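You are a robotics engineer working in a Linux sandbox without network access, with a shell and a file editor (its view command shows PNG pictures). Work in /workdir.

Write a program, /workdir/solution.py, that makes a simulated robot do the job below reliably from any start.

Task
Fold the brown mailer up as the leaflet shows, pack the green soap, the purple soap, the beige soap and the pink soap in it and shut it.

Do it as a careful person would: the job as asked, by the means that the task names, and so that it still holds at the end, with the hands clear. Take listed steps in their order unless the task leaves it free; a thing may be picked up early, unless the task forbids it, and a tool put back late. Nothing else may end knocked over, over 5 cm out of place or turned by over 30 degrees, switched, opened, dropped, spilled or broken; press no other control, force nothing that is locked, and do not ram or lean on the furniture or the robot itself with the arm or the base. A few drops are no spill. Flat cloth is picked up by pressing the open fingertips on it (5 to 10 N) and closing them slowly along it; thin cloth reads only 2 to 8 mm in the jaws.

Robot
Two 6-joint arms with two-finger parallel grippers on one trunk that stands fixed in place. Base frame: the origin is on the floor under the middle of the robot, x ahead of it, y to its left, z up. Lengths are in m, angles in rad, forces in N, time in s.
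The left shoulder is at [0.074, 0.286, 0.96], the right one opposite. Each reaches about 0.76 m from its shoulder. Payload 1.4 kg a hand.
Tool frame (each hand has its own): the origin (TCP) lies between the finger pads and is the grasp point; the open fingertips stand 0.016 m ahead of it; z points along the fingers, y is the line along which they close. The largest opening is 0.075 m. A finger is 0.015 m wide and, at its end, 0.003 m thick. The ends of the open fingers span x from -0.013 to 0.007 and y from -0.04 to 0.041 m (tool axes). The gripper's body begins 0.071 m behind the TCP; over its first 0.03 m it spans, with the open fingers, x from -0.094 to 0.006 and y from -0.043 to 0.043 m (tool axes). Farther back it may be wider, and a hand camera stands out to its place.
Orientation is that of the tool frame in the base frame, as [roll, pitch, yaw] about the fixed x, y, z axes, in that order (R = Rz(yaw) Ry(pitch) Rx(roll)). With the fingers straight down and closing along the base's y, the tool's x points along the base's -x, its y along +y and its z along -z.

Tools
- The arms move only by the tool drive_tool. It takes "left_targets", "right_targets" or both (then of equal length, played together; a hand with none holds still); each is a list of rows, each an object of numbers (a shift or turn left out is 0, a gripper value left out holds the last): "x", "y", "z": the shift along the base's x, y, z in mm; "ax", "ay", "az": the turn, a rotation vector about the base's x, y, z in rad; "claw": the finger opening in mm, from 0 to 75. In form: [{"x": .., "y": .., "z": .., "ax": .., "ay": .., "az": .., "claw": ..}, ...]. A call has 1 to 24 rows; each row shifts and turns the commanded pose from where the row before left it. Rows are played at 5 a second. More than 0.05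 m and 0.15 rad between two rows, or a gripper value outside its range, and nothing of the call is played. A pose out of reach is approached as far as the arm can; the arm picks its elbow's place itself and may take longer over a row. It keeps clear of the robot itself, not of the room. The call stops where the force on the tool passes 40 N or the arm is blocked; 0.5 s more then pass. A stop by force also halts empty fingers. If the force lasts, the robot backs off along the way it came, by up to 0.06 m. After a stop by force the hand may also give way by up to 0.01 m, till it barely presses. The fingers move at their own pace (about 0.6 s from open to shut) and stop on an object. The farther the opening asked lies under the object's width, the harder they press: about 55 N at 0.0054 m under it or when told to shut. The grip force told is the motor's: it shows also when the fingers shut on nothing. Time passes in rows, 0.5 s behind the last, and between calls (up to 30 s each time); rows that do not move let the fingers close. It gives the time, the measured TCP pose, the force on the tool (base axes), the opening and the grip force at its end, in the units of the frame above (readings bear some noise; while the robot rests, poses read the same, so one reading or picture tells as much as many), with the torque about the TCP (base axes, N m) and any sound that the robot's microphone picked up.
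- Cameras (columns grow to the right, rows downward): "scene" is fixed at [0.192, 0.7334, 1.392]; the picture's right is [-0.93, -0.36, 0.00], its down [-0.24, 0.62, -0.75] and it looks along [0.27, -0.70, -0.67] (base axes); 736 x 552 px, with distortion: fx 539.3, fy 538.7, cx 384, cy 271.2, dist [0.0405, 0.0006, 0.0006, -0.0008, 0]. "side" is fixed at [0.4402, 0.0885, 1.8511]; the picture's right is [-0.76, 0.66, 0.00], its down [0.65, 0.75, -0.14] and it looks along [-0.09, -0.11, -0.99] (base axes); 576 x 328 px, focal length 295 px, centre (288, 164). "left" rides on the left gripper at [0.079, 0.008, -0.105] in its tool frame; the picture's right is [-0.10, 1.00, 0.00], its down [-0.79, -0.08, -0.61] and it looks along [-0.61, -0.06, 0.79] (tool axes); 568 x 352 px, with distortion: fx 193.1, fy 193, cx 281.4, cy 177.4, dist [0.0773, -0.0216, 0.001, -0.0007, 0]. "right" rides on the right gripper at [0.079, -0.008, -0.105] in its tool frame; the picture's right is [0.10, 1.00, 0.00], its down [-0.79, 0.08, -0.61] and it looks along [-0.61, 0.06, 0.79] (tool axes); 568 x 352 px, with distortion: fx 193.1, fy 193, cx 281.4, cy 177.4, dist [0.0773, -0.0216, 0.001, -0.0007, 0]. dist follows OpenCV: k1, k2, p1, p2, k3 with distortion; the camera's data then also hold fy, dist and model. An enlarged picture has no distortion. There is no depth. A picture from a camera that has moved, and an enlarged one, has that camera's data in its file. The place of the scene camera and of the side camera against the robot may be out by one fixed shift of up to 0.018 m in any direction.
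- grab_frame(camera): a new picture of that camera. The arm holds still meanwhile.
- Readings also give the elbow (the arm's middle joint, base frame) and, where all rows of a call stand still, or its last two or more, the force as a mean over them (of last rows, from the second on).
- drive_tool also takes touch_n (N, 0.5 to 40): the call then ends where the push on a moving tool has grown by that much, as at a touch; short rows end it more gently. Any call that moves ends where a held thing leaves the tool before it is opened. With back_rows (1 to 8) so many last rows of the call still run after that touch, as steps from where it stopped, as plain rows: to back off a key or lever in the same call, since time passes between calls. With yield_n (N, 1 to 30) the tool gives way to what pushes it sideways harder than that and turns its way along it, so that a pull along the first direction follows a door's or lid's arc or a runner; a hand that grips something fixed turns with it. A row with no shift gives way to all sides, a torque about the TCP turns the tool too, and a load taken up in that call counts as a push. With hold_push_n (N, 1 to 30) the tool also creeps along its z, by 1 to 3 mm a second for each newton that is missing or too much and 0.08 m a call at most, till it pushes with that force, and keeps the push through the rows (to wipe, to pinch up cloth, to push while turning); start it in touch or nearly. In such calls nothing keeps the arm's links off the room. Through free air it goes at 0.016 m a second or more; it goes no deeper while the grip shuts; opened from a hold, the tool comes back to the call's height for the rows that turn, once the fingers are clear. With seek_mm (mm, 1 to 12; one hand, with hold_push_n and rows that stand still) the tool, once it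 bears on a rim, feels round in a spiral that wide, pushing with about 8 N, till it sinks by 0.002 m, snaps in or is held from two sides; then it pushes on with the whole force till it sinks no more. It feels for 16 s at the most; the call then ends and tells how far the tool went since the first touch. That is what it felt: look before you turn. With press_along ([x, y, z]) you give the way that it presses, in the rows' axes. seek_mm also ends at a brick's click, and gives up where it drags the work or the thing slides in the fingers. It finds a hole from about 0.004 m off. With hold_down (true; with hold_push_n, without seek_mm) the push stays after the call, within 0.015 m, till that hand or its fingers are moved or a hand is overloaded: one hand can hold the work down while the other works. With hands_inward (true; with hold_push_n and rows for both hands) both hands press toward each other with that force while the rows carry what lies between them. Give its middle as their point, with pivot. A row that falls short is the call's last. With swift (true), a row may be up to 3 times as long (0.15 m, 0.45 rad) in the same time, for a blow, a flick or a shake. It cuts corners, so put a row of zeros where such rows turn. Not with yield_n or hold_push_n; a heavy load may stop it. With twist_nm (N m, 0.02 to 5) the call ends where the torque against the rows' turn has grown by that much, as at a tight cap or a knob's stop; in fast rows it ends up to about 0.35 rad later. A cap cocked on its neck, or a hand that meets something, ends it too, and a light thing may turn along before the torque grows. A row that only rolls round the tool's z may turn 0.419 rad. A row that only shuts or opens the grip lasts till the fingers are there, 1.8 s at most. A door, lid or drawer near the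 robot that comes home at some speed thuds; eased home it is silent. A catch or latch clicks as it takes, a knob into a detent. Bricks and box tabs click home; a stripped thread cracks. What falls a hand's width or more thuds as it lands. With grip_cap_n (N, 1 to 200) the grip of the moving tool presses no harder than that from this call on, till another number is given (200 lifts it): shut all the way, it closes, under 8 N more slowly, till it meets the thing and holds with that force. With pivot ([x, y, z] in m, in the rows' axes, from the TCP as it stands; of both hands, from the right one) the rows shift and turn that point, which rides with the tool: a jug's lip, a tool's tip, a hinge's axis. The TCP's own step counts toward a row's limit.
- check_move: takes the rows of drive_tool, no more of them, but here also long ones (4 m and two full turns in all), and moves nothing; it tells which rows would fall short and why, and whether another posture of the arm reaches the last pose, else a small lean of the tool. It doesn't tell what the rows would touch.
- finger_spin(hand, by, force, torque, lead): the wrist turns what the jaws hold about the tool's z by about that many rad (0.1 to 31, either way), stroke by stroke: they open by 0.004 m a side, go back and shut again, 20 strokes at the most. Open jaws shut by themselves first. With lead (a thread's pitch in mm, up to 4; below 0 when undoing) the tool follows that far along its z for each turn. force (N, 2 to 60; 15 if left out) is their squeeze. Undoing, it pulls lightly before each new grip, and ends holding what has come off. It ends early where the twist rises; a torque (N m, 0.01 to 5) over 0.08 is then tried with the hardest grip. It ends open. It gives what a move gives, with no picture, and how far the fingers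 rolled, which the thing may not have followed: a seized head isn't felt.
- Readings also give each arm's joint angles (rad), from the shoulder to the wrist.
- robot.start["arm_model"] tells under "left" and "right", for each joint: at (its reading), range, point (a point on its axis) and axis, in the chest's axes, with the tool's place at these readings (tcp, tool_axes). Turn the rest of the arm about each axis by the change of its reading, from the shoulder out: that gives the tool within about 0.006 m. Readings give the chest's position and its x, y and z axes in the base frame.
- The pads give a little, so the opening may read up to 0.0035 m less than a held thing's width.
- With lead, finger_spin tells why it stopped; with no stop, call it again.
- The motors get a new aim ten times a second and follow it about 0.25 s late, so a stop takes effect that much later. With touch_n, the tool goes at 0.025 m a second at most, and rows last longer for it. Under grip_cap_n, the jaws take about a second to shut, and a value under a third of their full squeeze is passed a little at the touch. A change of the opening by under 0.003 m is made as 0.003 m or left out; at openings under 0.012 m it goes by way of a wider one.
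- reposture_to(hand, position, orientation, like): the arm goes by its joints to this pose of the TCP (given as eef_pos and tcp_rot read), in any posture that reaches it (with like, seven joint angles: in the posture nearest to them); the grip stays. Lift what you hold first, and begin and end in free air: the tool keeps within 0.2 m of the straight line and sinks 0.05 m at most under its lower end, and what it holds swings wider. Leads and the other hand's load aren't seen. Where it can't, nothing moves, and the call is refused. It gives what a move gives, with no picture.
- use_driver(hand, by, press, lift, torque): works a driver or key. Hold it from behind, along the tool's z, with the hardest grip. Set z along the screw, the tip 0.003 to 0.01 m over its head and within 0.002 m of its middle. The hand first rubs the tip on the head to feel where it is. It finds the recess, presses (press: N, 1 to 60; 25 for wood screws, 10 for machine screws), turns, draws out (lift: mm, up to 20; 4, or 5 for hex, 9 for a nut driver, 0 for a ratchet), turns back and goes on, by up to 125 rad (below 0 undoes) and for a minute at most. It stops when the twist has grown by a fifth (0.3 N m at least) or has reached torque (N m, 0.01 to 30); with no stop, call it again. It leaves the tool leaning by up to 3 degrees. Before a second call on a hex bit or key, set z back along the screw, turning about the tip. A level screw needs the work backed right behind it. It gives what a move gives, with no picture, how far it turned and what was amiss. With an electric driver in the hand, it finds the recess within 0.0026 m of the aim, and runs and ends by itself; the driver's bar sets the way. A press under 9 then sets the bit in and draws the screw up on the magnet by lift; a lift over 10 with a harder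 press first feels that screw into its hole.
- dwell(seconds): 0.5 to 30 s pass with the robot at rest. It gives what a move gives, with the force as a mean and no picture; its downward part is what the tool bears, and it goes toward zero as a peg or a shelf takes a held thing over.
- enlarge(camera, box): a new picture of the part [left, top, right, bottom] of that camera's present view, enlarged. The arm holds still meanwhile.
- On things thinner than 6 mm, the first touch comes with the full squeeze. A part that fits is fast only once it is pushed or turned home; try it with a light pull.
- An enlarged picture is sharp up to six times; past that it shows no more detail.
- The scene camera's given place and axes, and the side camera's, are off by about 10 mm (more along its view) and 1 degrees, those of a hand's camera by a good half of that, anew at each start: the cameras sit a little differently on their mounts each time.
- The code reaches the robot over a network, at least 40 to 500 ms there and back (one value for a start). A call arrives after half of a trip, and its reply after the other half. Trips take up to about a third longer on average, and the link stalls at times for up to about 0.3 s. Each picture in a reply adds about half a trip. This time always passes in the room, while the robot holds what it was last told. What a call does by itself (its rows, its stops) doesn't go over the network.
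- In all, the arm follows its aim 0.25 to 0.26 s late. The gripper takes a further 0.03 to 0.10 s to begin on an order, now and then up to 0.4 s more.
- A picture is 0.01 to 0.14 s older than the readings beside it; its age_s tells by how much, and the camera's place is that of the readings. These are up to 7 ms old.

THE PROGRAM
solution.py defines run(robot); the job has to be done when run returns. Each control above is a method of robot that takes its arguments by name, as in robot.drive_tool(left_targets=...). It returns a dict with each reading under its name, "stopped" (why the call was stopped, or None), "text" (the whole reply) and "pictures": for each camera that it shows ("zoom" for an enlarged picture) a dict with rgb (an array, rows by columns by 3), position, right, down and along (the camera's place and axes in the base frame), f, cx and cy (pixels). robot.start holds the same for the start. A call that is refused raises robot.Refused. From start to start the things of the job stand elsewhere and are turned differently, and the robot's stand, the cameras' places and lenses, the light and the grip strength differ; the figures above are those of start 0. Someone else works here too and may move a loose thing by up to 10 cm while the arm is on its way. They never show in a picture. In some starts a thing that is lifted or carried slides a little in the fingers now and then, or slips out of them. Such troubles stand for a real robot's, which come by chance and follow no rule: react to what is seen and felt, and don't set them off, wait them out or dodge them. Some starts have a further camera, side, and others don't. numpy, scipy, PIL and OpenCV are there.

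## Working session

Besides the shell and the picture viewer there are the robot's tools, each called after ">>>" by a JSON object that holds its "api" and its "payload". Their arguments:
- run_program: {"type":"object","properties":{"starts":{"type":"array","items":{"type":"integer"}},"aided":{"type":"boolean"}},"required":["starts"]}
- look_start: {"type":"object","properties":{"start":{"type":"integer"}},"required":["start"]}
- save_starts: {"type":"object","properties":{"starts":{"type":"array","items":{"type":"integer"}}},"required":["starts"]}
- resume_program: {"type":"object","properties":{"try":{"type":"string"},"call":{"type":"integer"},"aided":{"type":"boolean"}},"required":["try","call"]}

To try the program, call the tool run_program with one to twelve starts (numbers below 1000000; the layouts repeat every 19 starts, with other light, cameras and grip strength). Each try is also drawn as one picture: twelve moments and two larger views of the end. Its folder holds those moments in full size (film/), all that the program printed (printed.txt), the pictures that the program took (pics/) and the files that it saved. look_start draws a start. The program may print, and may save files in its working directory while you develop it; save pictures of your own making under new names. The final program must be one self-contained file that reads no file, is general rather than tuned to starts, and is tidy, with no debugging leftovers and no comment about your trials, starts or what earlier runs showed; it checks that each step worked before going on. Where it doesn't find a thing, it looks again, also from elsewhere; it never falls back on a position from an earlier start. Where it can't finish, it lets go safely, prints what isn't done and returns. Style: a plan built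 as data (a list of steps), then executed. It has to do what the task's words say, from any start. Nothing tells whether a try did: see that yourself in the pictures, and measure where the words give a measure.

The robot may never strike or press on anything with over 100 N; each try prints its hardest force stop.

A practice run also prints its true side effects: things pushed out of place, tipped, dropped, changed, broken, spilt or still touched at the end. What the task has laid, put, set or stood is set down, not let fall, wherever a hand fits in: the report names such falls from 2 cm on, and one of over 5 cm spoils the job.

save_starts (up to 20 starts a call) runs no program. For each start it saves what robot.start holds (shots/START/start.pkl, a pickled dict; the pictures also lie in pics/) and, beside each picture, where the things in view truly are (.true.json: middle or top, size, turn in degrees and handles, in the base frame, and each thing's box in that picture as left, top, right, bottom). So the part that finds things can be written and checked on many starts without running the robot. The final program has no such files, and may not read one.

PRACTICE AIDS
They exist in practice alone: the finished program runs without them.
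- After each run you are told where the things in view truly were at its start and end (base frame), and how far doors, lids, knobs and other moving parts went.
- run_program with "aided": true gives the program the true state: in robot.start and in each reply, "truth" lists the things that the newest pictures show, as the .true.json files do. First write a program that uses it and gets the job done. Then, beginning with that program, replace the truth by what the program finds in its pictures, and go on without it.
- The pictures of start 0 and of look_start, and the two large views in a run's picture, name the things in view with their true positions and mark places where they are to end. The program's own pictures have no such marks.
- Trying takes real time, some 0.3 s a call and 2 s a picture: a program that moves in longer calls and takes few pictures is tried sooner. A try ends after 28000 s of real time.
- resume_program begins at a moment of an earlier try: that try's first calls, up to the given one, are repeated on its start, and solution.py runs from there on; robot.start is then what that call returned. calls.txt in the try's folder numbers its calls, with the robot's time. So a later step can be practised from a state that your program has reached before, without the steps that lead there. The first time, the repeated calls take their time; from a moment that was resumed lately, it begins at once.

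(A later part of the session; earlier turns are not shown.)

```bash
cd /workdir && ls dev && wc -l dev/*.py && cat dev/plan.py
```

```text
arm.py
bench.py
blank.py
body.py
build.py
cam.py
debug.py
dry.py
dryall.sh
e0.py
e1.py
e2.py
e3.py
e4.py
ed.py
fake.py
hist.py
kin.py
last.sh
leaflets.pkl
lib.py
maps.py
mk.sh
mont.py
moved.py
old
pack.py
pics.py
place.py
plan.py
plot.py
redo.py
show.py
skills.py
soaps.py
step.sh
table.py
track.py
   207 dev/arm.py
   305 dev/bench.py
   109 dev/blank.py
   144 dev/body.py
    12 dev/build.py
    59 dev/cam.py
   113 dev/debug.py
     3 dev/dry.py
    65 dev/e0.py
    46 dev/e1.py
    39 dev/e2.py
    32 dev/e3.py
    24 dev/e4.py
     9 dev/ed.py
    85 dev/fake.py
    14 dev/hist.py
   171 dev/kin.py
    16 dev/lib.py
    24 dev/maps.py
    11 dev/mont.py
    12 dev/moved.py
   171 dev/pack.py
     6 dev/pics.py
   138 dev/place.py
    89 dev/plan.py
    10 dev/plot.py
    21 dev/redo.py
    40 dev/show.py
   505 dev/skills.py
    15 dev/soaps.py
   116 dev/table.py
   266 dev/track.py
  2877 total


# ---------------------------------------------------------------- the plan

SQUARE, ASKEW = np.array([0.41, 0.05, -90 * DEG]), np.array([0.42, 0.08, -35 * DEG])
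PACKING = np.array([0.42, 0.08, -45 * DEG])


class Step(NamedTuple):
    what: str
    done: Callable      # these two take the packer
    act: Callable
    tries: int = 5


def folding(name, least, station, *jobs, tries=5):
    """The step that works a crease till it rests at the angle least."""
    return Step(f"folding the {name}", lambda packer: packer.angle(name) >= least,
                lambda packer: packer.fold(station, *(functools.partial(job, packer, name) for job in jobs)), tries)


def raise_handle(packer):
    """The flat blank can only be dragged; a raised wall or ear lets the hands turn it, too."""
    jobs = [(job, name) for name in RIMS for job in (Packer.front_wall if "wall" in name else Packer.back_ear, Packer.pinch)]
    packer.fold(None, *(functools.partial(job, packer, name) for job, name in jobs))


def creasing(side):
    return Step(f"creasing the top of the {side} wall", lambda packer: packer.angle(f"{side} wall top") + packer.angle(f"{side} inner wall") > 45,
                lambda packer: packer.fold(SQUARE + (0, 0, SIDES[side] * 8 * DEG), lambda: packer.iron(side)))


def rolling(side):
    return Step(f"rolling the {side} wall in", lambda packer: packer.rolled(side),
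                lambda packer: packer.fold(SQUARE, lambda: packer.seat(side) or packer.roll(side)), 7)


def packing(name):
    return Step(f"packing the {name}", lambda packer: name in packer.packed, lambda packer: packer.pack(PACKING, name), 8)


PLAN = [
    Step("finding the mailer", lambda packer: packer.tray is not None, Packer.explore, 2),
    Step("raising a panel to hold the blank by", Packer.handles, raise_handle, 12),
    folding("front wall", 78, SQUARE, Packer.front_wall, Packer.pinch, tries=8),
    folding("right back ear", 66, SQUARE, Packer.back_ear, Packer.pinch, tries=8),
    folding("left back ear", 66, SQUARE, Packer.back_ear, Packer.pinch, tries=8),
    folding("back wall", 38, SQUARE, Packer.back_wall, Packer.held_back_wall),
    folding("right front ear", 62, SQUARE, Packer.front_ear),
    folding("left front ear", 62, SQUARE, Packer.front_ear),
    folding("right outer wall", 35, SQUARE, Packer.outer_wall),
    folding("left outer wall", 35, SQUARE, Packer.outer_wall),
    creasing("right"),
    rolling("right"),
    creasing("left"),
    rolling("left"),
    *map(packing, SOAP_TINTS),
    folding("right wing", 78, SQUARE, Packer.wing),
    folding("left wing", 78, SQUARE, Packer.wing),
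    folding("tuck flap", 55, SQUARE, Packer.flap),
    folding("lid", 38, ASKEW, Packer.lid),
    folding("lid", 85, ASKEW, Packer.tuck),
]


def carry_out(packer, step):
    """Try the step till it is seen to be done; after trouble, let go and look afresh."""
    shaken, packer.tried = False, {hand: [] for hand in HANDS}
    for _ in range(step.tries):
        try:
            if shaken:
                packer.recover()
            shaken = False
            if step.done(packer):
                return True
            step.act(packer)
        except (Trouble, packer.robot.Refused) as trouble:
            print(f"{step.what}: {trouble}")
            shaken = True
    return not shaken and step.done(packer)


def run(robot):
    packer = Packer(robot)
    undone = list(PLAN)
    while undone and carry_out(packer, undone[0]):
        del undone[0]
    packer.retire()
    print("Not done: " + ", ".join(dict.fromkeys(step.what for step in undone)) if undone else "The mailer is packed and shut.")
```

```bash
cd /workdir && cat dev/skills.py
```

```text
# ---------------------------------------------------------------- folding

CREASE_STIFFNESS = BLANK.hinged * [1.0 if "wing" in name else 1.6 for name in BLANK.names]


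def set_by(rest, angle, seconds=0):
    """Where creases come to rest once they have been bent to the angle; they keep more of it when held there for some seconds."""
    return np.maximum(rest, np.interp(seconds, (0, 8, 30), (0.57, 0.65, 0.7)) * (angle - 10 * DEG))


def moments(rest, folds):
    return CREASE_STIFFNESS * (folds - set_by(rest, folds))


class Spot:
    """A place on a panel's rim (mm, in the flat drawing), to be pushed from behind or, with way -1, from in front.
    The fingers reach past it by a share of its height, up to a depth, and bear on it at least so squarely."""

    def __init__(self, x, y, depth=11, share=0.5, square=0.6, way=1):
        self.point, self.depth, self.share, self.square, self.way = np.array([x, y, 0]) * MM, depth * MM, share, square, way
        nearest = np.argmin(norm(BLANK.points - self.point) + BLANK.at_root)
        self.panel, self.out = BLANK.owner[nearest], BLANK.normals[nearest]
        outward = BLANK.outward[self.panel]
        self.length = (self.point - BLANK.crease[self.panel]) @ outward
        self.root = frame(axes(EZ, np.cross(EZ, outward)), self.point - self.length * outward)

    def rim(self, frames):
        """The spot's place, the way out of the panel there, and the way in which it is pushed."""
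        T = frames[self.panel]
        return apply(T, self.point), T[:3, :3] @ self.out, self.way * T[:3, 2]

    def lever(self, frames, crease):
        """How the spot moves with a crease that carries it."""
        hinges, ways = BLANK.hinges(frames)
        edge, out, _ = self.rim(frames)
        return np.cross(ways[crease], edge - 0.7 * self.depth * out - hinges[crease])

    def touched(self, frames, turns):
        """Tool poses in which the shut fingers reach past the rim and touch the panel, how squarely they bear,
        and how much they do so with their side instead of their end."""
        edge, out, normal = self.rim(frames)
        along, ahead = np.cross(out, normal), turns[..., 2]
        flat = unit(ahead - (ahead @ along)[..., None] * along)
        on_face = (flat @ normal > 0)[..., None]
        side, depth = np.where(on_face, normal, np.cross(flat, along)), min(self.depth, max(11 * MM, self.share * (edge[2] - TABLE)))
        pose = touching(turns, edge - normal * HALF_CARD + depth * np.where(on_face, -out, flat), side, depth)
        sunk = np.maximum(TABLE - apply(pose, TIP_MIDDLE)[..., 2] + finger_reach(turns, -EZ, depth), 0)
        return shifted(pose, sunk[..., None] * EZ), side @ normal, finger_reach(turns, normal, 1) - finger_reach(turns, normal, 0)


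class Grip:
    """Where the fingertips lie on a panel that is held by its faces (mm, in the flat drawing), and how they point."""

    def __init__(self, x, y, inward, lean):
        self.tips, self.inward, self.lean = np.array([x, y, 0]) * MM, unit([*inward, 0]), lean
        self.panel = BLANK.panel_at(self.tips)
        self.creases = np.nonzero(BLANK.carries[:, self.panel])[0]


RIMS = {"front wall": [Spot(x, -108.3, 19) for x in (25, -25, 56, -56)], "right back ear": [Spot(136, 77)], "left back ear": [Spot(-136, 77)]}
FRONT_GRIPS = [Grip(x, -85, (0, 1), 54) for x in (30, -30, 55, -55)]
EAR_GRIPS = {side: [Grip(s * x, y, (-s, -0.8), 33) for x, y in ((112, 85), (112, 89), (108, 90))] for side, s in SIDES.items()}
BOTH_EARS = EAR_GRIPS["left"] + EAR_GRIPS["right"]
BASE_PRESSES = [(0, 10), (-40, 10), (40, 10), (-40, 25), (40, 25)]
FLAP_GRIPS = [Grip(x, 238, (0, -1), 60) for x in (0, 40, -40)]
FLAP_TIPS = [Grip(x, 245, (0, -1), 66) for x in (0, 25, -25)]
SIDE_PARTS = {side: [BLANK.index[f"{side} {name}"] for name in ("outer wall", "wall top", "inner wall", "front ear", "back ear")]
              for side in SIDES}
ROLLED = np.array([89.5, 83.5, 96.2, 89.5, 89.5]) * DEG
LOWEST_RIM, LIFTED_RIM, LIFT, PRIED = 13 * MM, 25 * MM, 50 * MM, 14.6
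SKID, SKID_WAY = np.array([-5, 0, 16]) * MM, unit([-0.92, 0, -1])
SKID_TURNS = np.array([rot(EZ * way) @ rot(EX * 47 * DEG) @ axes(-EZ, EY) for way in np.arange(-48, 49, 8) * DEG])

IRON_TURNS = np.array([rot(EZ * way) @ rot(EX * roll) @ axes(-EZ, -EX) for way in np.arange(-40, 41, 8) * DEG for roll in np.arange(-24, 25, 8) * DEG])

# The push outward and upward (N), then the x and z of the fingers' lower edge (mm), and the hand's lean outward (degrees).
IRON = np.array([(-1.5, 0, 86, 82, 44), (-1.5, -0.5, 65, 76, 44), (-1.5, -1.5, 54, 66, 44), (-1.5, -4, 54, 52, 44)])
IRON_PRESSES = np.array([(-3, -12), (-2, -20), (-1.5, -28)])
# The push outward and upward (N), then the inner finger's x and z and the opening (mm), and the hand's lean outward (degrees).
ROLL = np.array([(-1.5, 0, 90, 66, 48, 40), (-2.5, 0, 55, 69, 45, 40), (-2, -1, 56, 50, 36, 20), (-1, -2, 56, 34, 36, 0), (-1, -2, 60, 24, 31, 0),
                 (0, -3, 66, 9, 24, 0), (0, 0, 80, 18, 8, 0)])
# The lid's and the flap's angle (degrees), then the lower finger's y and z (mm); the opening (mm), and the push along y and z (N).
TUCK = np.array([(0, 0, 35, 0, 0), (50, 90, 35, 1.5, -1), (52, 112, 35, 2.5, -1), (60, 112, 35, 2.5, -1), (70, 109, 35, 2.5, -1.5)])
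SHUT = np.array([(-64, 52, 44, 1, -1.5), (-67, 36, 50, 0, -2), (-67, 18, 50, 0, -8)])


class Folder(Bench):
    """The jobs by which the hands work the card."""

    def angle(self, name):
        return self.tracker.folds[BLANK.index[name]] / DEG

    def folded(self, angles):
        """The present folds, with the base down and these creases at other angles (degrees)."""
        folds = np.r_[0, self.tracker.folds[1:]]
        for name, angle in angles.items():
            folds[BLANK.index[name]] = angle * DEG
        return folds

    def expect(self, folds, creases, slid=3 * MM):
        """These creases were worked, and should now stand as in folds."""
        self.tracker.doubt(slid, np.nonzero(self.tracker.folds > 10 * DEG)[0], DEG)
        self.tracker.doubt(0, creases)
        self.tracker.folds[:] = np.where(self.tracker.locked, self.tracker.folds, folds)

    def land(self, arm):
        """Bear lightly on what lies under the fingertips; gives how much higher it lies than was thought."""
        self.move(arm, arm.aim, -6 * EZ)
        return min(max(arm.miss()[2], -3 * MM), 4 * MM)

    def pinching(self, spot, tilt):
        """One finger stands on the spot's rim, the other one behind its crease, and the hand leans back about that one."""
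        rest, heel = self.tracker.folds[spot.panel], 67 * MM - spot.length
        foot, tilts = np.array([0, heel, HALF_CARD]), np.r_[-2, np.linspace(-2, tilt, 5)] * DEG
        across = np.arcsin(np.sin(rest) + heel / spot.length * np.sin(tilts))
        widths = heel * np.cos(tilts) + spot.length * np.cos(across) + np.where(np.arange(6), -MM, 7 * MM)

        def course(turns):
            poses = [about(foot + 2 * MM * EY, -EX, tilt) @ touching(turns, foot - EY * width / 2, -EZ) for tilt, width in zip(tilts, widths)]
            above = shifted(poses[0], EZ * (0.015 + spot.length * np.sin(rest)))
            return self.tracker.box() @ spot.root @ np.array([above, *poses]), tilt / 6 - 4 * turns[..., 2, 2] - 10
        scene = without(self.mailer_cloud()[BLANK.skin_owner != spot.panel], apply(self.tracker.box() @ spot.root, foot), 0.07)
        return Stroke(course, straddling(EY, -EZ, 35), [scene] * 7, [widths[0], *widths], (tilts + across)[-1], 20)

    def pinch(self, name):
        """Pry a flat panel up so far that a finger fits under it."""
        def perform(work):
            self.arrive(work)
            arm, poses, widths = work.arm, work.poses(), work.stroke.openings
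            self.move(arm, poses[1], pace=0.008)
            poses = shifted(poses, self.land(arm) * EZ)
            self.move(arm, poses[2], -9 * EZ, claws=widths[2] - 5 * MM, grip_cap_n=9)
            self.set_claw(arm, arm.claw)
            push = 1.5 * unit((poses[-1] - poses[2])[:3, 3] * [1, 1, 0]) - 20 * EZ
            self.move(arm, poses[2], push)
            self.set_claw(arm, widths[2] - 14 * MM, grip_cap_n=7)
            self.move(arm, poses[2:], push, pace=0.0035)
            self.probe(arm, 'up')
            self.move(arm, poses[-2:1:-1], -7 * EZ, claws=widths[0])
            self.leave(arm, poses[0])
            self.expect(set_by(self.tracker.folds, self.folded({name: work.stroke.about / DEG})), [BLANK.index[name]], 5 * MM)
        if self.angle(name) < PRIED:
            return Job([self.pinching(spot, tilt) for spot in RIMS[name] for tilt in (34, 40)], perform, [BLANK.index[name]])

    def gripped(self, grip, states, turns):
        local = frame(turns, grip.tips - turns @ TIP)
        return [self.tracker.frames(folds)[grip.panel] @ local for folds in states]

    def gripping(self, grip, states, press, merit=0, alone=True):
        """The stroke that takes a panel by its faces and follows it through these folds."""
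        def course(turns):
            poses = self.gripped(grip, states, turns)
            return [backed(poses[0], GRIP_LEAVE), *poses], merit + turns[..., 2] @ grip.inward
        scenes = [self.mailer_cloud(), *(self.mailer_cloud(folds)[BLANK.skin_owner != grip.panel] for folds in states)]
        openings = [GRIP_OPENING] * 2 + [4 * MM] * (len(states) - 1)
        turns = straddling(EZ, grip.inward, grip.lean, 3)
        return Stroke(course, turns, scenes, openings, (grip, states[-1]), press, len(states) * (alone and len(states) > 1))

    def grip(self, grips, press=HOLDING_PUSH):
        """Hold the mailer down by a panel's faces."""
        states = [self.tracker.folds.copy()] + [self.folded({})] * bool(self.tracker.folds[BASE])

        def perform(work):
            self.grasp(work)
            self.move(work.arm, work.poses()[len(states)], -press * EZ)
            self.tracker.pin([BASE], 0)
        return Job([self.gripping(grip, states, press) for grip in grips], perform, grips[0].creases)

    def twist(self, grips, name, angles, press, hold=None, setting=8, **others):
        """Bend a crease to the greatest of the angles that can be had, by a grip on a panel that it carries, and keep it there.
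        Other creases between it and the base may be bent along with it."""
        def perform(work):
            self.grasp(work)
            arm, (grip, planned), before = work.arm, work.stroke.about, self.tracker.folds.copy()
            bent = self.folded({**others, name: planned[creases[-1]] / DEG})
            poses = self.gripped(grip, np.linspace(before, bent, 11), work.turn)
            self.expect(bent, grip.creases, 5 * MM)
            self.tracker.pin([BASE], 0)
            for k, share in enumerate((0.5, 0.8, 1, 1, 1, 1)):
                self.strive(arm, poses[min(2 * k + 1, 10):2 * k + 3], -share * press * EZ)
            arm.bent = creases, set_by(before, bent, setting)[creases]
            self.probe(arm, 'twisted')
            self.call("dwell", seconds=setting)
        creases = [BLANK.index[each] for each in (*others, name)]
        strokes = [self.gripping(grip, np.linspace(self.tracker.folds, self.folded({**others, name: angle}), 3), press, (angle - max(angles)) / 12, not hold)
                   for angle in angles for grip in grips]
        return Job(strokes, perform, np.concatenate([grip.creases for grip in grips]), hold)

    def pressing(self, x, y, press):
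        """The stroke that stands the open fingertips on the flat card, to both sides of the place x, y (mm)."""
        place = np.array([x * MM, y * MM, HALF_CARD])

        def course(turns):
            pose = self.tracker.box() @ touching(turns, place, -EZ)
            feet = np.abs(place) + np.abs(turns[..., 1]) * WATCH_OPENING / 2
            return [shifted(backed(pose, 0.012), 0.012 * EZ), pose], np.where((feet[..., 0] < 0.08) & (feet[..., 1] < 0.1), -turns[..., 2, 2], -9)
        turns = np.vstack([straddling(rot(EZ * way) @ EX, -EZ, 45, 15) for way in np.arange(0, 180, 15) * DEG])
        cloud = self.mailer_cloud()
        return Stroke(course, turns, [cloud[cloud[:, 2] > TABLE + 4 * MM]] * 2, [WATCH_OPENING] * 2, None, press)

    def press(self, places, press=HOLDING_PUSH):
        """Hold the flat card down with the fingertips."""
        def perform(work):
            self.arrive(work)
            self.move(work.arm, work.poses()[1], pace=0.008)
            self.move(work.arm, shifted(work.arm.aim, self.land(work.arm) * EZ), -press * EZ)
        return Job([self.pressing(x, y, press) for x, y in places], perform)

    def pushing(self, spot, states, merit=0):
        """The stroke that pushes a panel at the spot through these folds."""
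        low = spot.rim(self.tracker.frames())[0][2] < TABLE + 0.02

        def course(turns):
            turns = self.tracker.box()[:3, :3] @ turns
            poses, square, sidelong = zip(*(spot.touched(self.tracker.frames(folds), turns) for folds in states))
            _, out, normal = spot.rim(self.tracker.frames(states[0]))
            back = 0.025 * unit(out * [1, 1, 0]) + 0.02 * EZ if low else -0.014 * normal - (0.008 + spot.depth / 2) * turns[..., 2]
            return [shifted(poses[0], back), *poses], merit + 2 - 3 * np.mean(sidelong, 0) - 9 * (np.min(square, 0) < spot.square)
        scenes = [without(self.mailer_cloud(folds), spot.rim(self.tracker.frames(folds))[0], spot.depth + 0.009) for folds in states]
        return Stroke(course, TURNS, scenes[:1] + scenes, [0] * (len(scenes) + 1), spot)

    def push(self, work, crease, states, rest):
        """Lead the pushing hand through these folds; tells whether it neither slipped off the panel nor stuck."""
        spot = work.stroke.about
        for folds in states:
            frames = self.tracker.frames(folds)
            lever, normal = spot.lever(frames, crease), spot.rim(frames)[2]
            pose = spot.touched(frames, self.tracker.box()[:3, :3] @ work.turn)[0]
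            miss = self.strive(work.arm, pose, normal * moments(rest, folds)[crease] / max(lever @ normal, 0.02), MOST_LEAD)
            if miss @ normal > 15 * MM or norm(miss) > 40 * MM:
                return False
        return True

    def set_against(self, work):
        """Bring the pushing fingers up to their spot, or under it while the holding hand lifts the mailer."""
        arm, holder, spot = work.arm, self.other(work.arm), work.stroke.about
        edge, out, normal = spot.rim(self.tracker.frames())
        if edge[2] > TABLE + 0.02:
            return self.move(arm, shifted(work.poses()[1], -4 * MM * normal), pace=0.008, settle=3, within=1.5 * MM)
        held, push, lying = holder.aim, holder.force, edge[2] < TABLE + LOWEST_RIM
        try:
            if lying:
                self.move(holder, [held, shifted(held, LIFT * EZ)], settle=1)
            self.move(arm, shifted(work.poses()[1], 0.018 * unit(out * [1, 1, 0]) + 4 * MM * EZ), pace=0.008, settle=2)
            self.move(arm, work.poses()[1], pace=0.008, settle=1)
< truncated lines 248-257 >
...crease] / DEG) / 30))

        def perform(work):
            self.arrive(work)
            self.set_against(work)
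            self.probe(work.arm, f'set miss{work.arm.miss() / MM}')
            arm, spot, rest = work.arm, work.stroke.about, set_by(before, keys[-1], 8)
            steps = 2 + int((keys[-1] - start)[crease] * norm(spot.lever(frames, crease)) / (6 * MM + 0.06 * spot.length))
            self.expect(rest, [crease])
            if self.push(work, crease, np.linspace(start, keys[-1], steps)[[*range(1, steps), -1]], before):
                self.probe(arm, f'bent holder{self.other(arm).gave() / MM}')
                self.call("dwell", seconds=8)
                self.push(work, crease, np.linspace(keys[-1], rest, 5)[1:], rest)
                self.leave(arm, self.pushing(spot, [rest]).course(work.turn)[0][0])
        carried = np.nonzero(BLANK.carries[crease])[0]
        return Job([self.pushing(spot, keys, -0.2 * k) for k, spot in enumerate(spots)], perform, carried, hold)

    def side_job(self, side, stroking, perform):
        """Work on a side wall, while the other hand keeps the back wall up or the mailer down."""
        def begin(work):
            if not stands:
                self.make_out([work.arm])
            self.arrive(work)
            perform(work, self.tracker.box()[:3, 0] * SIDES[side])
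        stands = self.angle("back wall") > 80
        hold = self.grip(FRONT_GRIPS) if stands else self.twist(EAR_GRIPS[OTHER[side]], "back wall", [90], 10, setting=1)
        cloud = self.mailer_cloud(self.folded({"back wall": 90}))
        scenes = cloud, cloud[~np.isin(BLANK.skin_owner, SIDE_PARTS[side])]
        return Job([stroking(side, y * MM, *scenes) for y in (-8, 7, 22)], begin, SIDE_PARTS[side] + [FRONT, BACK], hold)

    def ironing(self, side, y, first, later):
        """The stroke that pushes a side wall up and over, and bears down on its top with the sloping side of the shut fingers."""
        slopes = np.linspace(self.tracker.folds[SIDE_PARTS[side][0]], 80 * DEG, 3)
        rise = np.column_stack([(0, -0.5, -1), np.zeros(3), 96 + 92 * np.cos(slopes), 92 * np.sin(slopes) - 6, (25, 35, 44)])
        path = np.vstack([rise[0] + (0, 0, 32, 12, 0), rise[0] + (0, 0, 16, 0, 0), rise[1:], IRON])

        def course(turns):
            merit, turns = 40 * y - np.abs(turns[..., 1, 2]) - np.abs(turns[..., 0, 1]), rot(EZ * np.pi * (side == "left")) @ turns
            leant = [turns @ rot(EY * lean * DEG) for lean in path[:, 4]]
            return [self.tracker.box() @ frame(R, (SIDES[side] * x, y, z) - R @ SKID) for R, (x, z) in zip(leant, path[:, 2:4] * MM)], merit
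        return Stroke(course, IRON_TURNS, [first] + [later] * (len(path) - 1), [0] * len(path), path[:, :2], -IRON_PRESSES[-1, 1])

    def iron(self, side):
        """Crease the narrow top of a side wall; otherwise the bend may all go to the crease next to it, and the tabs don't reach down."""
        def perform(work, outward):
            arm, poses, before, ironed = work.arm, work.poses(), self.folded({}), self.folded({})
            ironed[SIDE_PARTS[side][:3]] = np.array([90, 100, 30]) * DEG
            self.expect(set_by(before, ironed, 15), SIDE_PARTS[side])
            for pose, push in zip(poses[1:], work.stroke.about[1:] @ [outward, EZ]):
                self.strive(arm, pose, push, 12 * MM)
                self.probe(arm, f'iron {self.other(arm).gave() / MM}')
            for press in IRON_PRESSES @ [outward, EZ]:
                self.play(arm, arm.orders([shifted(poses[-1], self.other(arm).gave())], [press]), 0)
                self.probe(arm, f'press {press}')
            self.call("dwell", seconds=15)
            self.probe(arm, 'ironed')
            self.move(arm, arm.pose(), -2 * (outward + EZ))
            self.leave(arm, [shifted(arm.aim, 0.03 * outward + 0.012 * EZ), shifted(poses[1], 0.03 * EZ)])
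        return self.side_job(side, self.ironing, perform)

    def rolling(self, side, y, first, later):
        """The stroke that pushes a side wall up with one finger, rolls its inner wall over with the other, and squeezes the two together."""
        outer = self.tracker.folds[SIDE_PARTS[side][0]]
        start = np.array([0, 0, 95 + 52 * np.cos(outer), 20 + 52 * np.sin(outer), 50, 40])
        path = np.vstack([start + (0, 0, 7, 25, 0, 0), start, ROLL])

        def course(turns):
            fingers = path[:, 2:4] @ [SIDES[side] * EX, EZ] * MM + y * EY
            return [self.tracker.box() @ about(finger, SIDES[side] * EY, lean * DEG) @ touching(turns, finger + SIDES[side] * EX * opening * MM / 2, -EZ)
                    for finger, (opening, lean) in zip(fingers, path[:, 4:])], 16 * y - turns[..., 2, 2]
        return Stroke(course, straddling(EX, -EZ, 45), [first] + [later] * (len(path) - 1), list(path[:, 4] * MM), path[:, :2])

    def roll(self, side):
        """Roll a side wall in over its ears."""
        def perform(work, outward):
            arm, poses, openings, rolled = work.arm, work.poses(), work.stroke.openings, self.folded({})
            rolled[SIDE_PARTS[side]] = ROLLED
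            sprung = set_by(self.folded({}), rolled, 8)
            self.expect(sprung, SIDE_PARTS[side])
            self.heard.clear()
            for pose, push, opening in list(zip(poses, work.stroke.about @ [outward, EZ], openings))[1:-1]:
                self.strive(arm, pose, push, 12 * MM, claws=opening, grip_cap_n=CARD_GRIP)
                self.probe(arm, f'roll {self.other(arm).gave() / MM}')
            squeezed = shifted(poses[-1], self.other(arm).gave())
            self.move(arm, squeezed, pace=0.008, claws=openings[-1])
            self.set_claw(arm, 3 * MM)
            self.probe(arm, 'squeezed')
            self.squeezed = side if 5 * MM < arm.opening < 10 * MM else None
            self.move(arm, squeezed, 3 * outward - 2 * EZ)
            self.set_claw(arm, 16 * MM)
            self.probe(arm, 'eased')
            self.move(arm, shifted(squeezed, 4 * MM * outward - 8 * MM * EZ), 4 * (outward - EZ))
            self.probe(arm, 'dragged')
            self.move(arm, shifted(squeezed, -2 * MM * outward), claws=0.024)
            self.leave(arm, backed(arm.aim, 0.06))
            self.clicks[side] += self.heard.count("click")
            self.tracker.rivals = [sprung]
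            self.expect(rolled, SIDE_PARTS[side])
            if self.other(arm).bent:
                self.make_out([arm])
                if self.angle(f"{side} outer wall") > 80:
                    self.other(arm).bent = None
        return self.side_job(side, self.rolling, perform)

    def seat(self, side):
        """Bear down on a wall that has been squeezed and stays up, till its tabs are home."""
        def course(turns):
            pose = self.tracker.box() @ touching(turns, np.array([SIDES[side] * 82, 0, 56]) * MM, -EZ)
            return [shifted(pose, 0.02 * EZ), pose], -turns[..., 2, 2] - 3 * np.abs(turns[..., 0, 2])

        def perform(work):
            self.arrive(work)
            self.heard.clear()
            self.move(work.arm, work.poses()[1], pace=0.006, settle=2)
            for press in (10, 18, 26):
                if self.clicks[side] + self.heard.count("click") < 2:
                    self.move(work.arm, work.arm.aim, -press * EZ)
                    self.probe(work.arm, f'seat {press}')
            self.leave(work.arm, work.poses()[::-1])
            self.clicks[side] += self.heard.count("click")
            self.squeezed = None
        if self.squeezed == side and self.angle(f"{side} outer wall") > 80:
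            turns = np.vstack([rot(EX * lean * DEG) @ straddling(EY, -EZ, 8, 8) for lean in range(-45, 46, 9)])
            scenes = [self.mailer_cloud(), self.mailer_cloud()[~np.isin(BLANK.skin_owner, SIDE_PARTS[side])]]
            return Job([Stroke(course, turns, scenes, [0, 0], press=20)], perform, SIDE_PARTS[side])

    def skidding(self, spot, states, beyond):
        """The stroke that bears down on the spot with the sloping side of the shut fingers, which reach beyond it."""
        above = self.mailer_cloud()[:, 2].max() - spot.rim(self.tracker.frames(states[0]))[0][2] + 0.015

        def course(turns):
            merit, turns = 3 * turns[..., 1, 2], self.tracker.box()[:3, :3] @ turns
            poses = [frame(turns, spot.rim(self.tracker.frames(folds))[0] - turns @ (SKID + beyond * SKID_WAY)) for folds in states]
            return [shifted(poses[0], above * EZ), *poses], merit
        scenes = [self.mailer_cloud(folds)[~BLANK.carries[LID, BLANK.skin_owner]] for folds in states]
        return Stroke(course, SKID_TURNS, [self.mailer_cloud(), *scenes], [0] * (len(states) + 1), press=10)

    def skid(self, name, spot, angle, beyond, presses, setting):
        """Fold the named crease by bearing down on the spot, so that the table takes the push."""
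        keys = np.linspace(self.tracker.folds, self.folded({name: angle}), len(presses))

        def perform(work):
            self.arrive(work)
            arm, poses, rest = work.arm, work.poses(), set_by(keys[0], keys[-1])
            self.move(arm, shifted(poses[1], 3 * MM * EZ), pace=0.008, settle=2, within=1.5 * MM)
            self.move(arm, poses[1:], np.outer(presses, -EZ), pace=0.008, settle=2, within=2 * MM)
            self.call("dwell", seconds=setting)
            self.probe(arm, f'set miss{arm.miss() / MM}')
            back = self.skidding(spot, np.linspace(rest, keys[-1], 3), beyond).course(work.turn)[0]
            self.leave(arm, [back[2], back[1], shifted(back[1], 0.03 * EZ)])
            self.expect(rest, [LID, FLAP], 5 * MM)
        return Job([self.skidding(spot, keys, beyond)], perform, [LID, FLAP])

    def back_up(self):
        """Stand the fingertips against the back wall, just under the lid's hinge."""
        def perform(work):
            self.arrive(work)
            self.move(work.arm, work.poses()[1], pace=0.006, settle=1)
        return Job([self.pushing(Spot(0, 108.3, 10), [self.tracker.folds])], perform)

    def tuck(self, _):
        """The lower of the parted fingers pushes the flap in behind the front wall, the upper one takes the lid down."""
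        inward, across = unit([0, 1, -1]), unit([0, 1, 1])
        keys = [np.maximum(self.tracker.folds, self.folded({"lid": lid, "tuck flap": flap})) for lid, flap in TUCK[:, :2]]
        tips = [apply(BLANK.frames(np.eye(4), folds)[FLAP], (0, 0.249, -HALF_CARD)) for folds in keys]
        tips = [tips[0] - 0.02 * inward, *tips, *(SHUT[:, :2] * MM @ [EY, EZ])]
        rows = np.vstack([TUCK[:1], TUCK, SHUT])
        openings = rows[:, 2] * MM

        def course(turns):
            poses = [self.tracker.box() @ touching(turns, tip + across * opening / 2, inward) for tip, opening in zip(tips, openings)]
            return poses, 2 * turns[..., 2] @ inward

        def perform(work):
            self.arrive(work)
            arm, holder = work.arm, self.other(work.arm)
            for pose, push, opening in list(zip(work.poses(), rows[:, 3:] @ self.tracker.box()[:3, 1:3].T, openings))[1:]:
                self.move(arm, shifted(pose, holder.gave()), push, pace=0.008, claws=opening)
                arm.aim = shifted(pose, holder.gave())
                self.settle(arm, 2 * (push[2] > -5), 2 * MM)
                self.probe(arm, f'miss{arm.miss() / MM} holder{holder.gave() / MM}')
            self.call("dwell", seconds=30)
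            self.leave(arm, [arm.aim, shifted(arm.aim, 0.06 * EZ)])
            self.expect(self.folded({"lid": 90, "tuck flap": 89}), [LID, FLAP], 5 * MM)
        stroke = Stroke(course, straddling(across, inward, 35), [self.mailer_cloud()] + [NOTHING] * (len(tips) - 1), list(openings))
        return Job([stroke], perform, [LID, FLAP], self.back_up())

    def front_wall(self, name):
        if self.angle(name) >= PRIED:
            return self.bend(name, RIMS[name], 146, self.press(BASE_PRESSES, 16))

    def back_ear(self, name):
        if self.angle(name) >= PRIED:
            return self.bend(name, RIMS[name], 143, self.press([(x, y) for x in (0, -40 * SIDES[name.split()[0]]) for y in (80, 40)]))

    def back_wall(self, name):
        """With one hand the wall is bent so far that the lid won't outweigh the base."""
        return self.twist(BOTH_EARS, name, (83, 92) if self.angle(name) > 12 else (74, 83, 92), 7)

    def held_back_wall(self, name):
        """While the other hand holds the base down, the wall can be bent in two goes."""
        def going(angles):
            return self.twist(BOTH_EARS, name, angles, 5, self.grip(FRONT_GRIPS))

        def perform(work):
            first.perform(work)
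            self.release(work.arm)
            again = going((74, 83, 92))
            if self.angle(name) < 38 and (work := self.best(work.arm, again.strokes, self.body(self.other(work.arm)))):
                again.perform(work)
        first = going([angle for angle in (62, 74, 83, 92) if angle > min(self.angle(name), 42) + 45])
        return first._replace(perform=perform)

    def righting(self):
        """A mailer that has tipped onto its lid is drawn back by its front wall, once the back wall lets it stay."""
        def perform(work):
            self.arrive(work)
            self.move(work.arm, work.poses()[1:], pace=0.005)
            self.leave(work.arm, backed(work.arm.aim, GRIP_LEAVE))
            self.expect(keys[-1], [BASE], 8 * MM)
        keys = np.linspace(self.tracker.folds, self.folded({}), 3)
        if self.angle("back wall") > 28:
            return Job([self.pushing(Spot(x, -108.3, 16, way=-1), keys) for x in (30, -30, 60, -60)], perform, [BASE])

    def front_ear(self, name):
        return self.bend(name, [Spot(SIDES[name.split()[0]] * 124, -98)], 139, self.grip(FRONT_GRIPS))

    def outer_wall(self, name):
        """The wall is raised by the far rim of its inner wall, or by its top if that has given way instead."""
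        side = name.split()[0]
        x, depth = (195.3, 66) if self.angle(f"{side} wall top") + self.angle(f"{side} inner wall") < 45 else (139.5, 20)
        return self.bend(name, [Spot(SIDES[side] * x, y, depth, 0.7, 0.78) for y in (-42, -25)], 88, self.grip(FRONT_GRIPS))

    def wing(self, name):
        return self.bend(name, [Spot(SIDES[name.split()[0]] * 120.7, y, 14) for y in (172, 180)], 142, self.grip(FLAP_GRIPS))

    def flap(self, name):
        return self.twist(FLAP_TIPS, name, (100, 106, 112), 4, setting=25, lid=self.angle("lid") - 10)

    def lid(self, name):
        return self.skid(name, Spot(0, 217.6), 80, 30 * MM, (10, 5, 2, 2, 2), 15)

    def rolled(self, side):
        """Whether the side wall was heard to lock and is seen to stand; from then on it is taken as rigid."""
        if self.clicks[side] >= 2 and self.angle(f"{side} outer wall") > 80:
            rigid = [BASE, FRONT, BACK, *SIDE_PARTS[side]]
            self.tracker.pin(rigid, np.r_[0, 89.5 * DEG, 90 * DEG, ROLLED])
            self.tracker.locked[rigid] = True
        return self.tracker.locked[SIDE_PARTS[side][0]]
```

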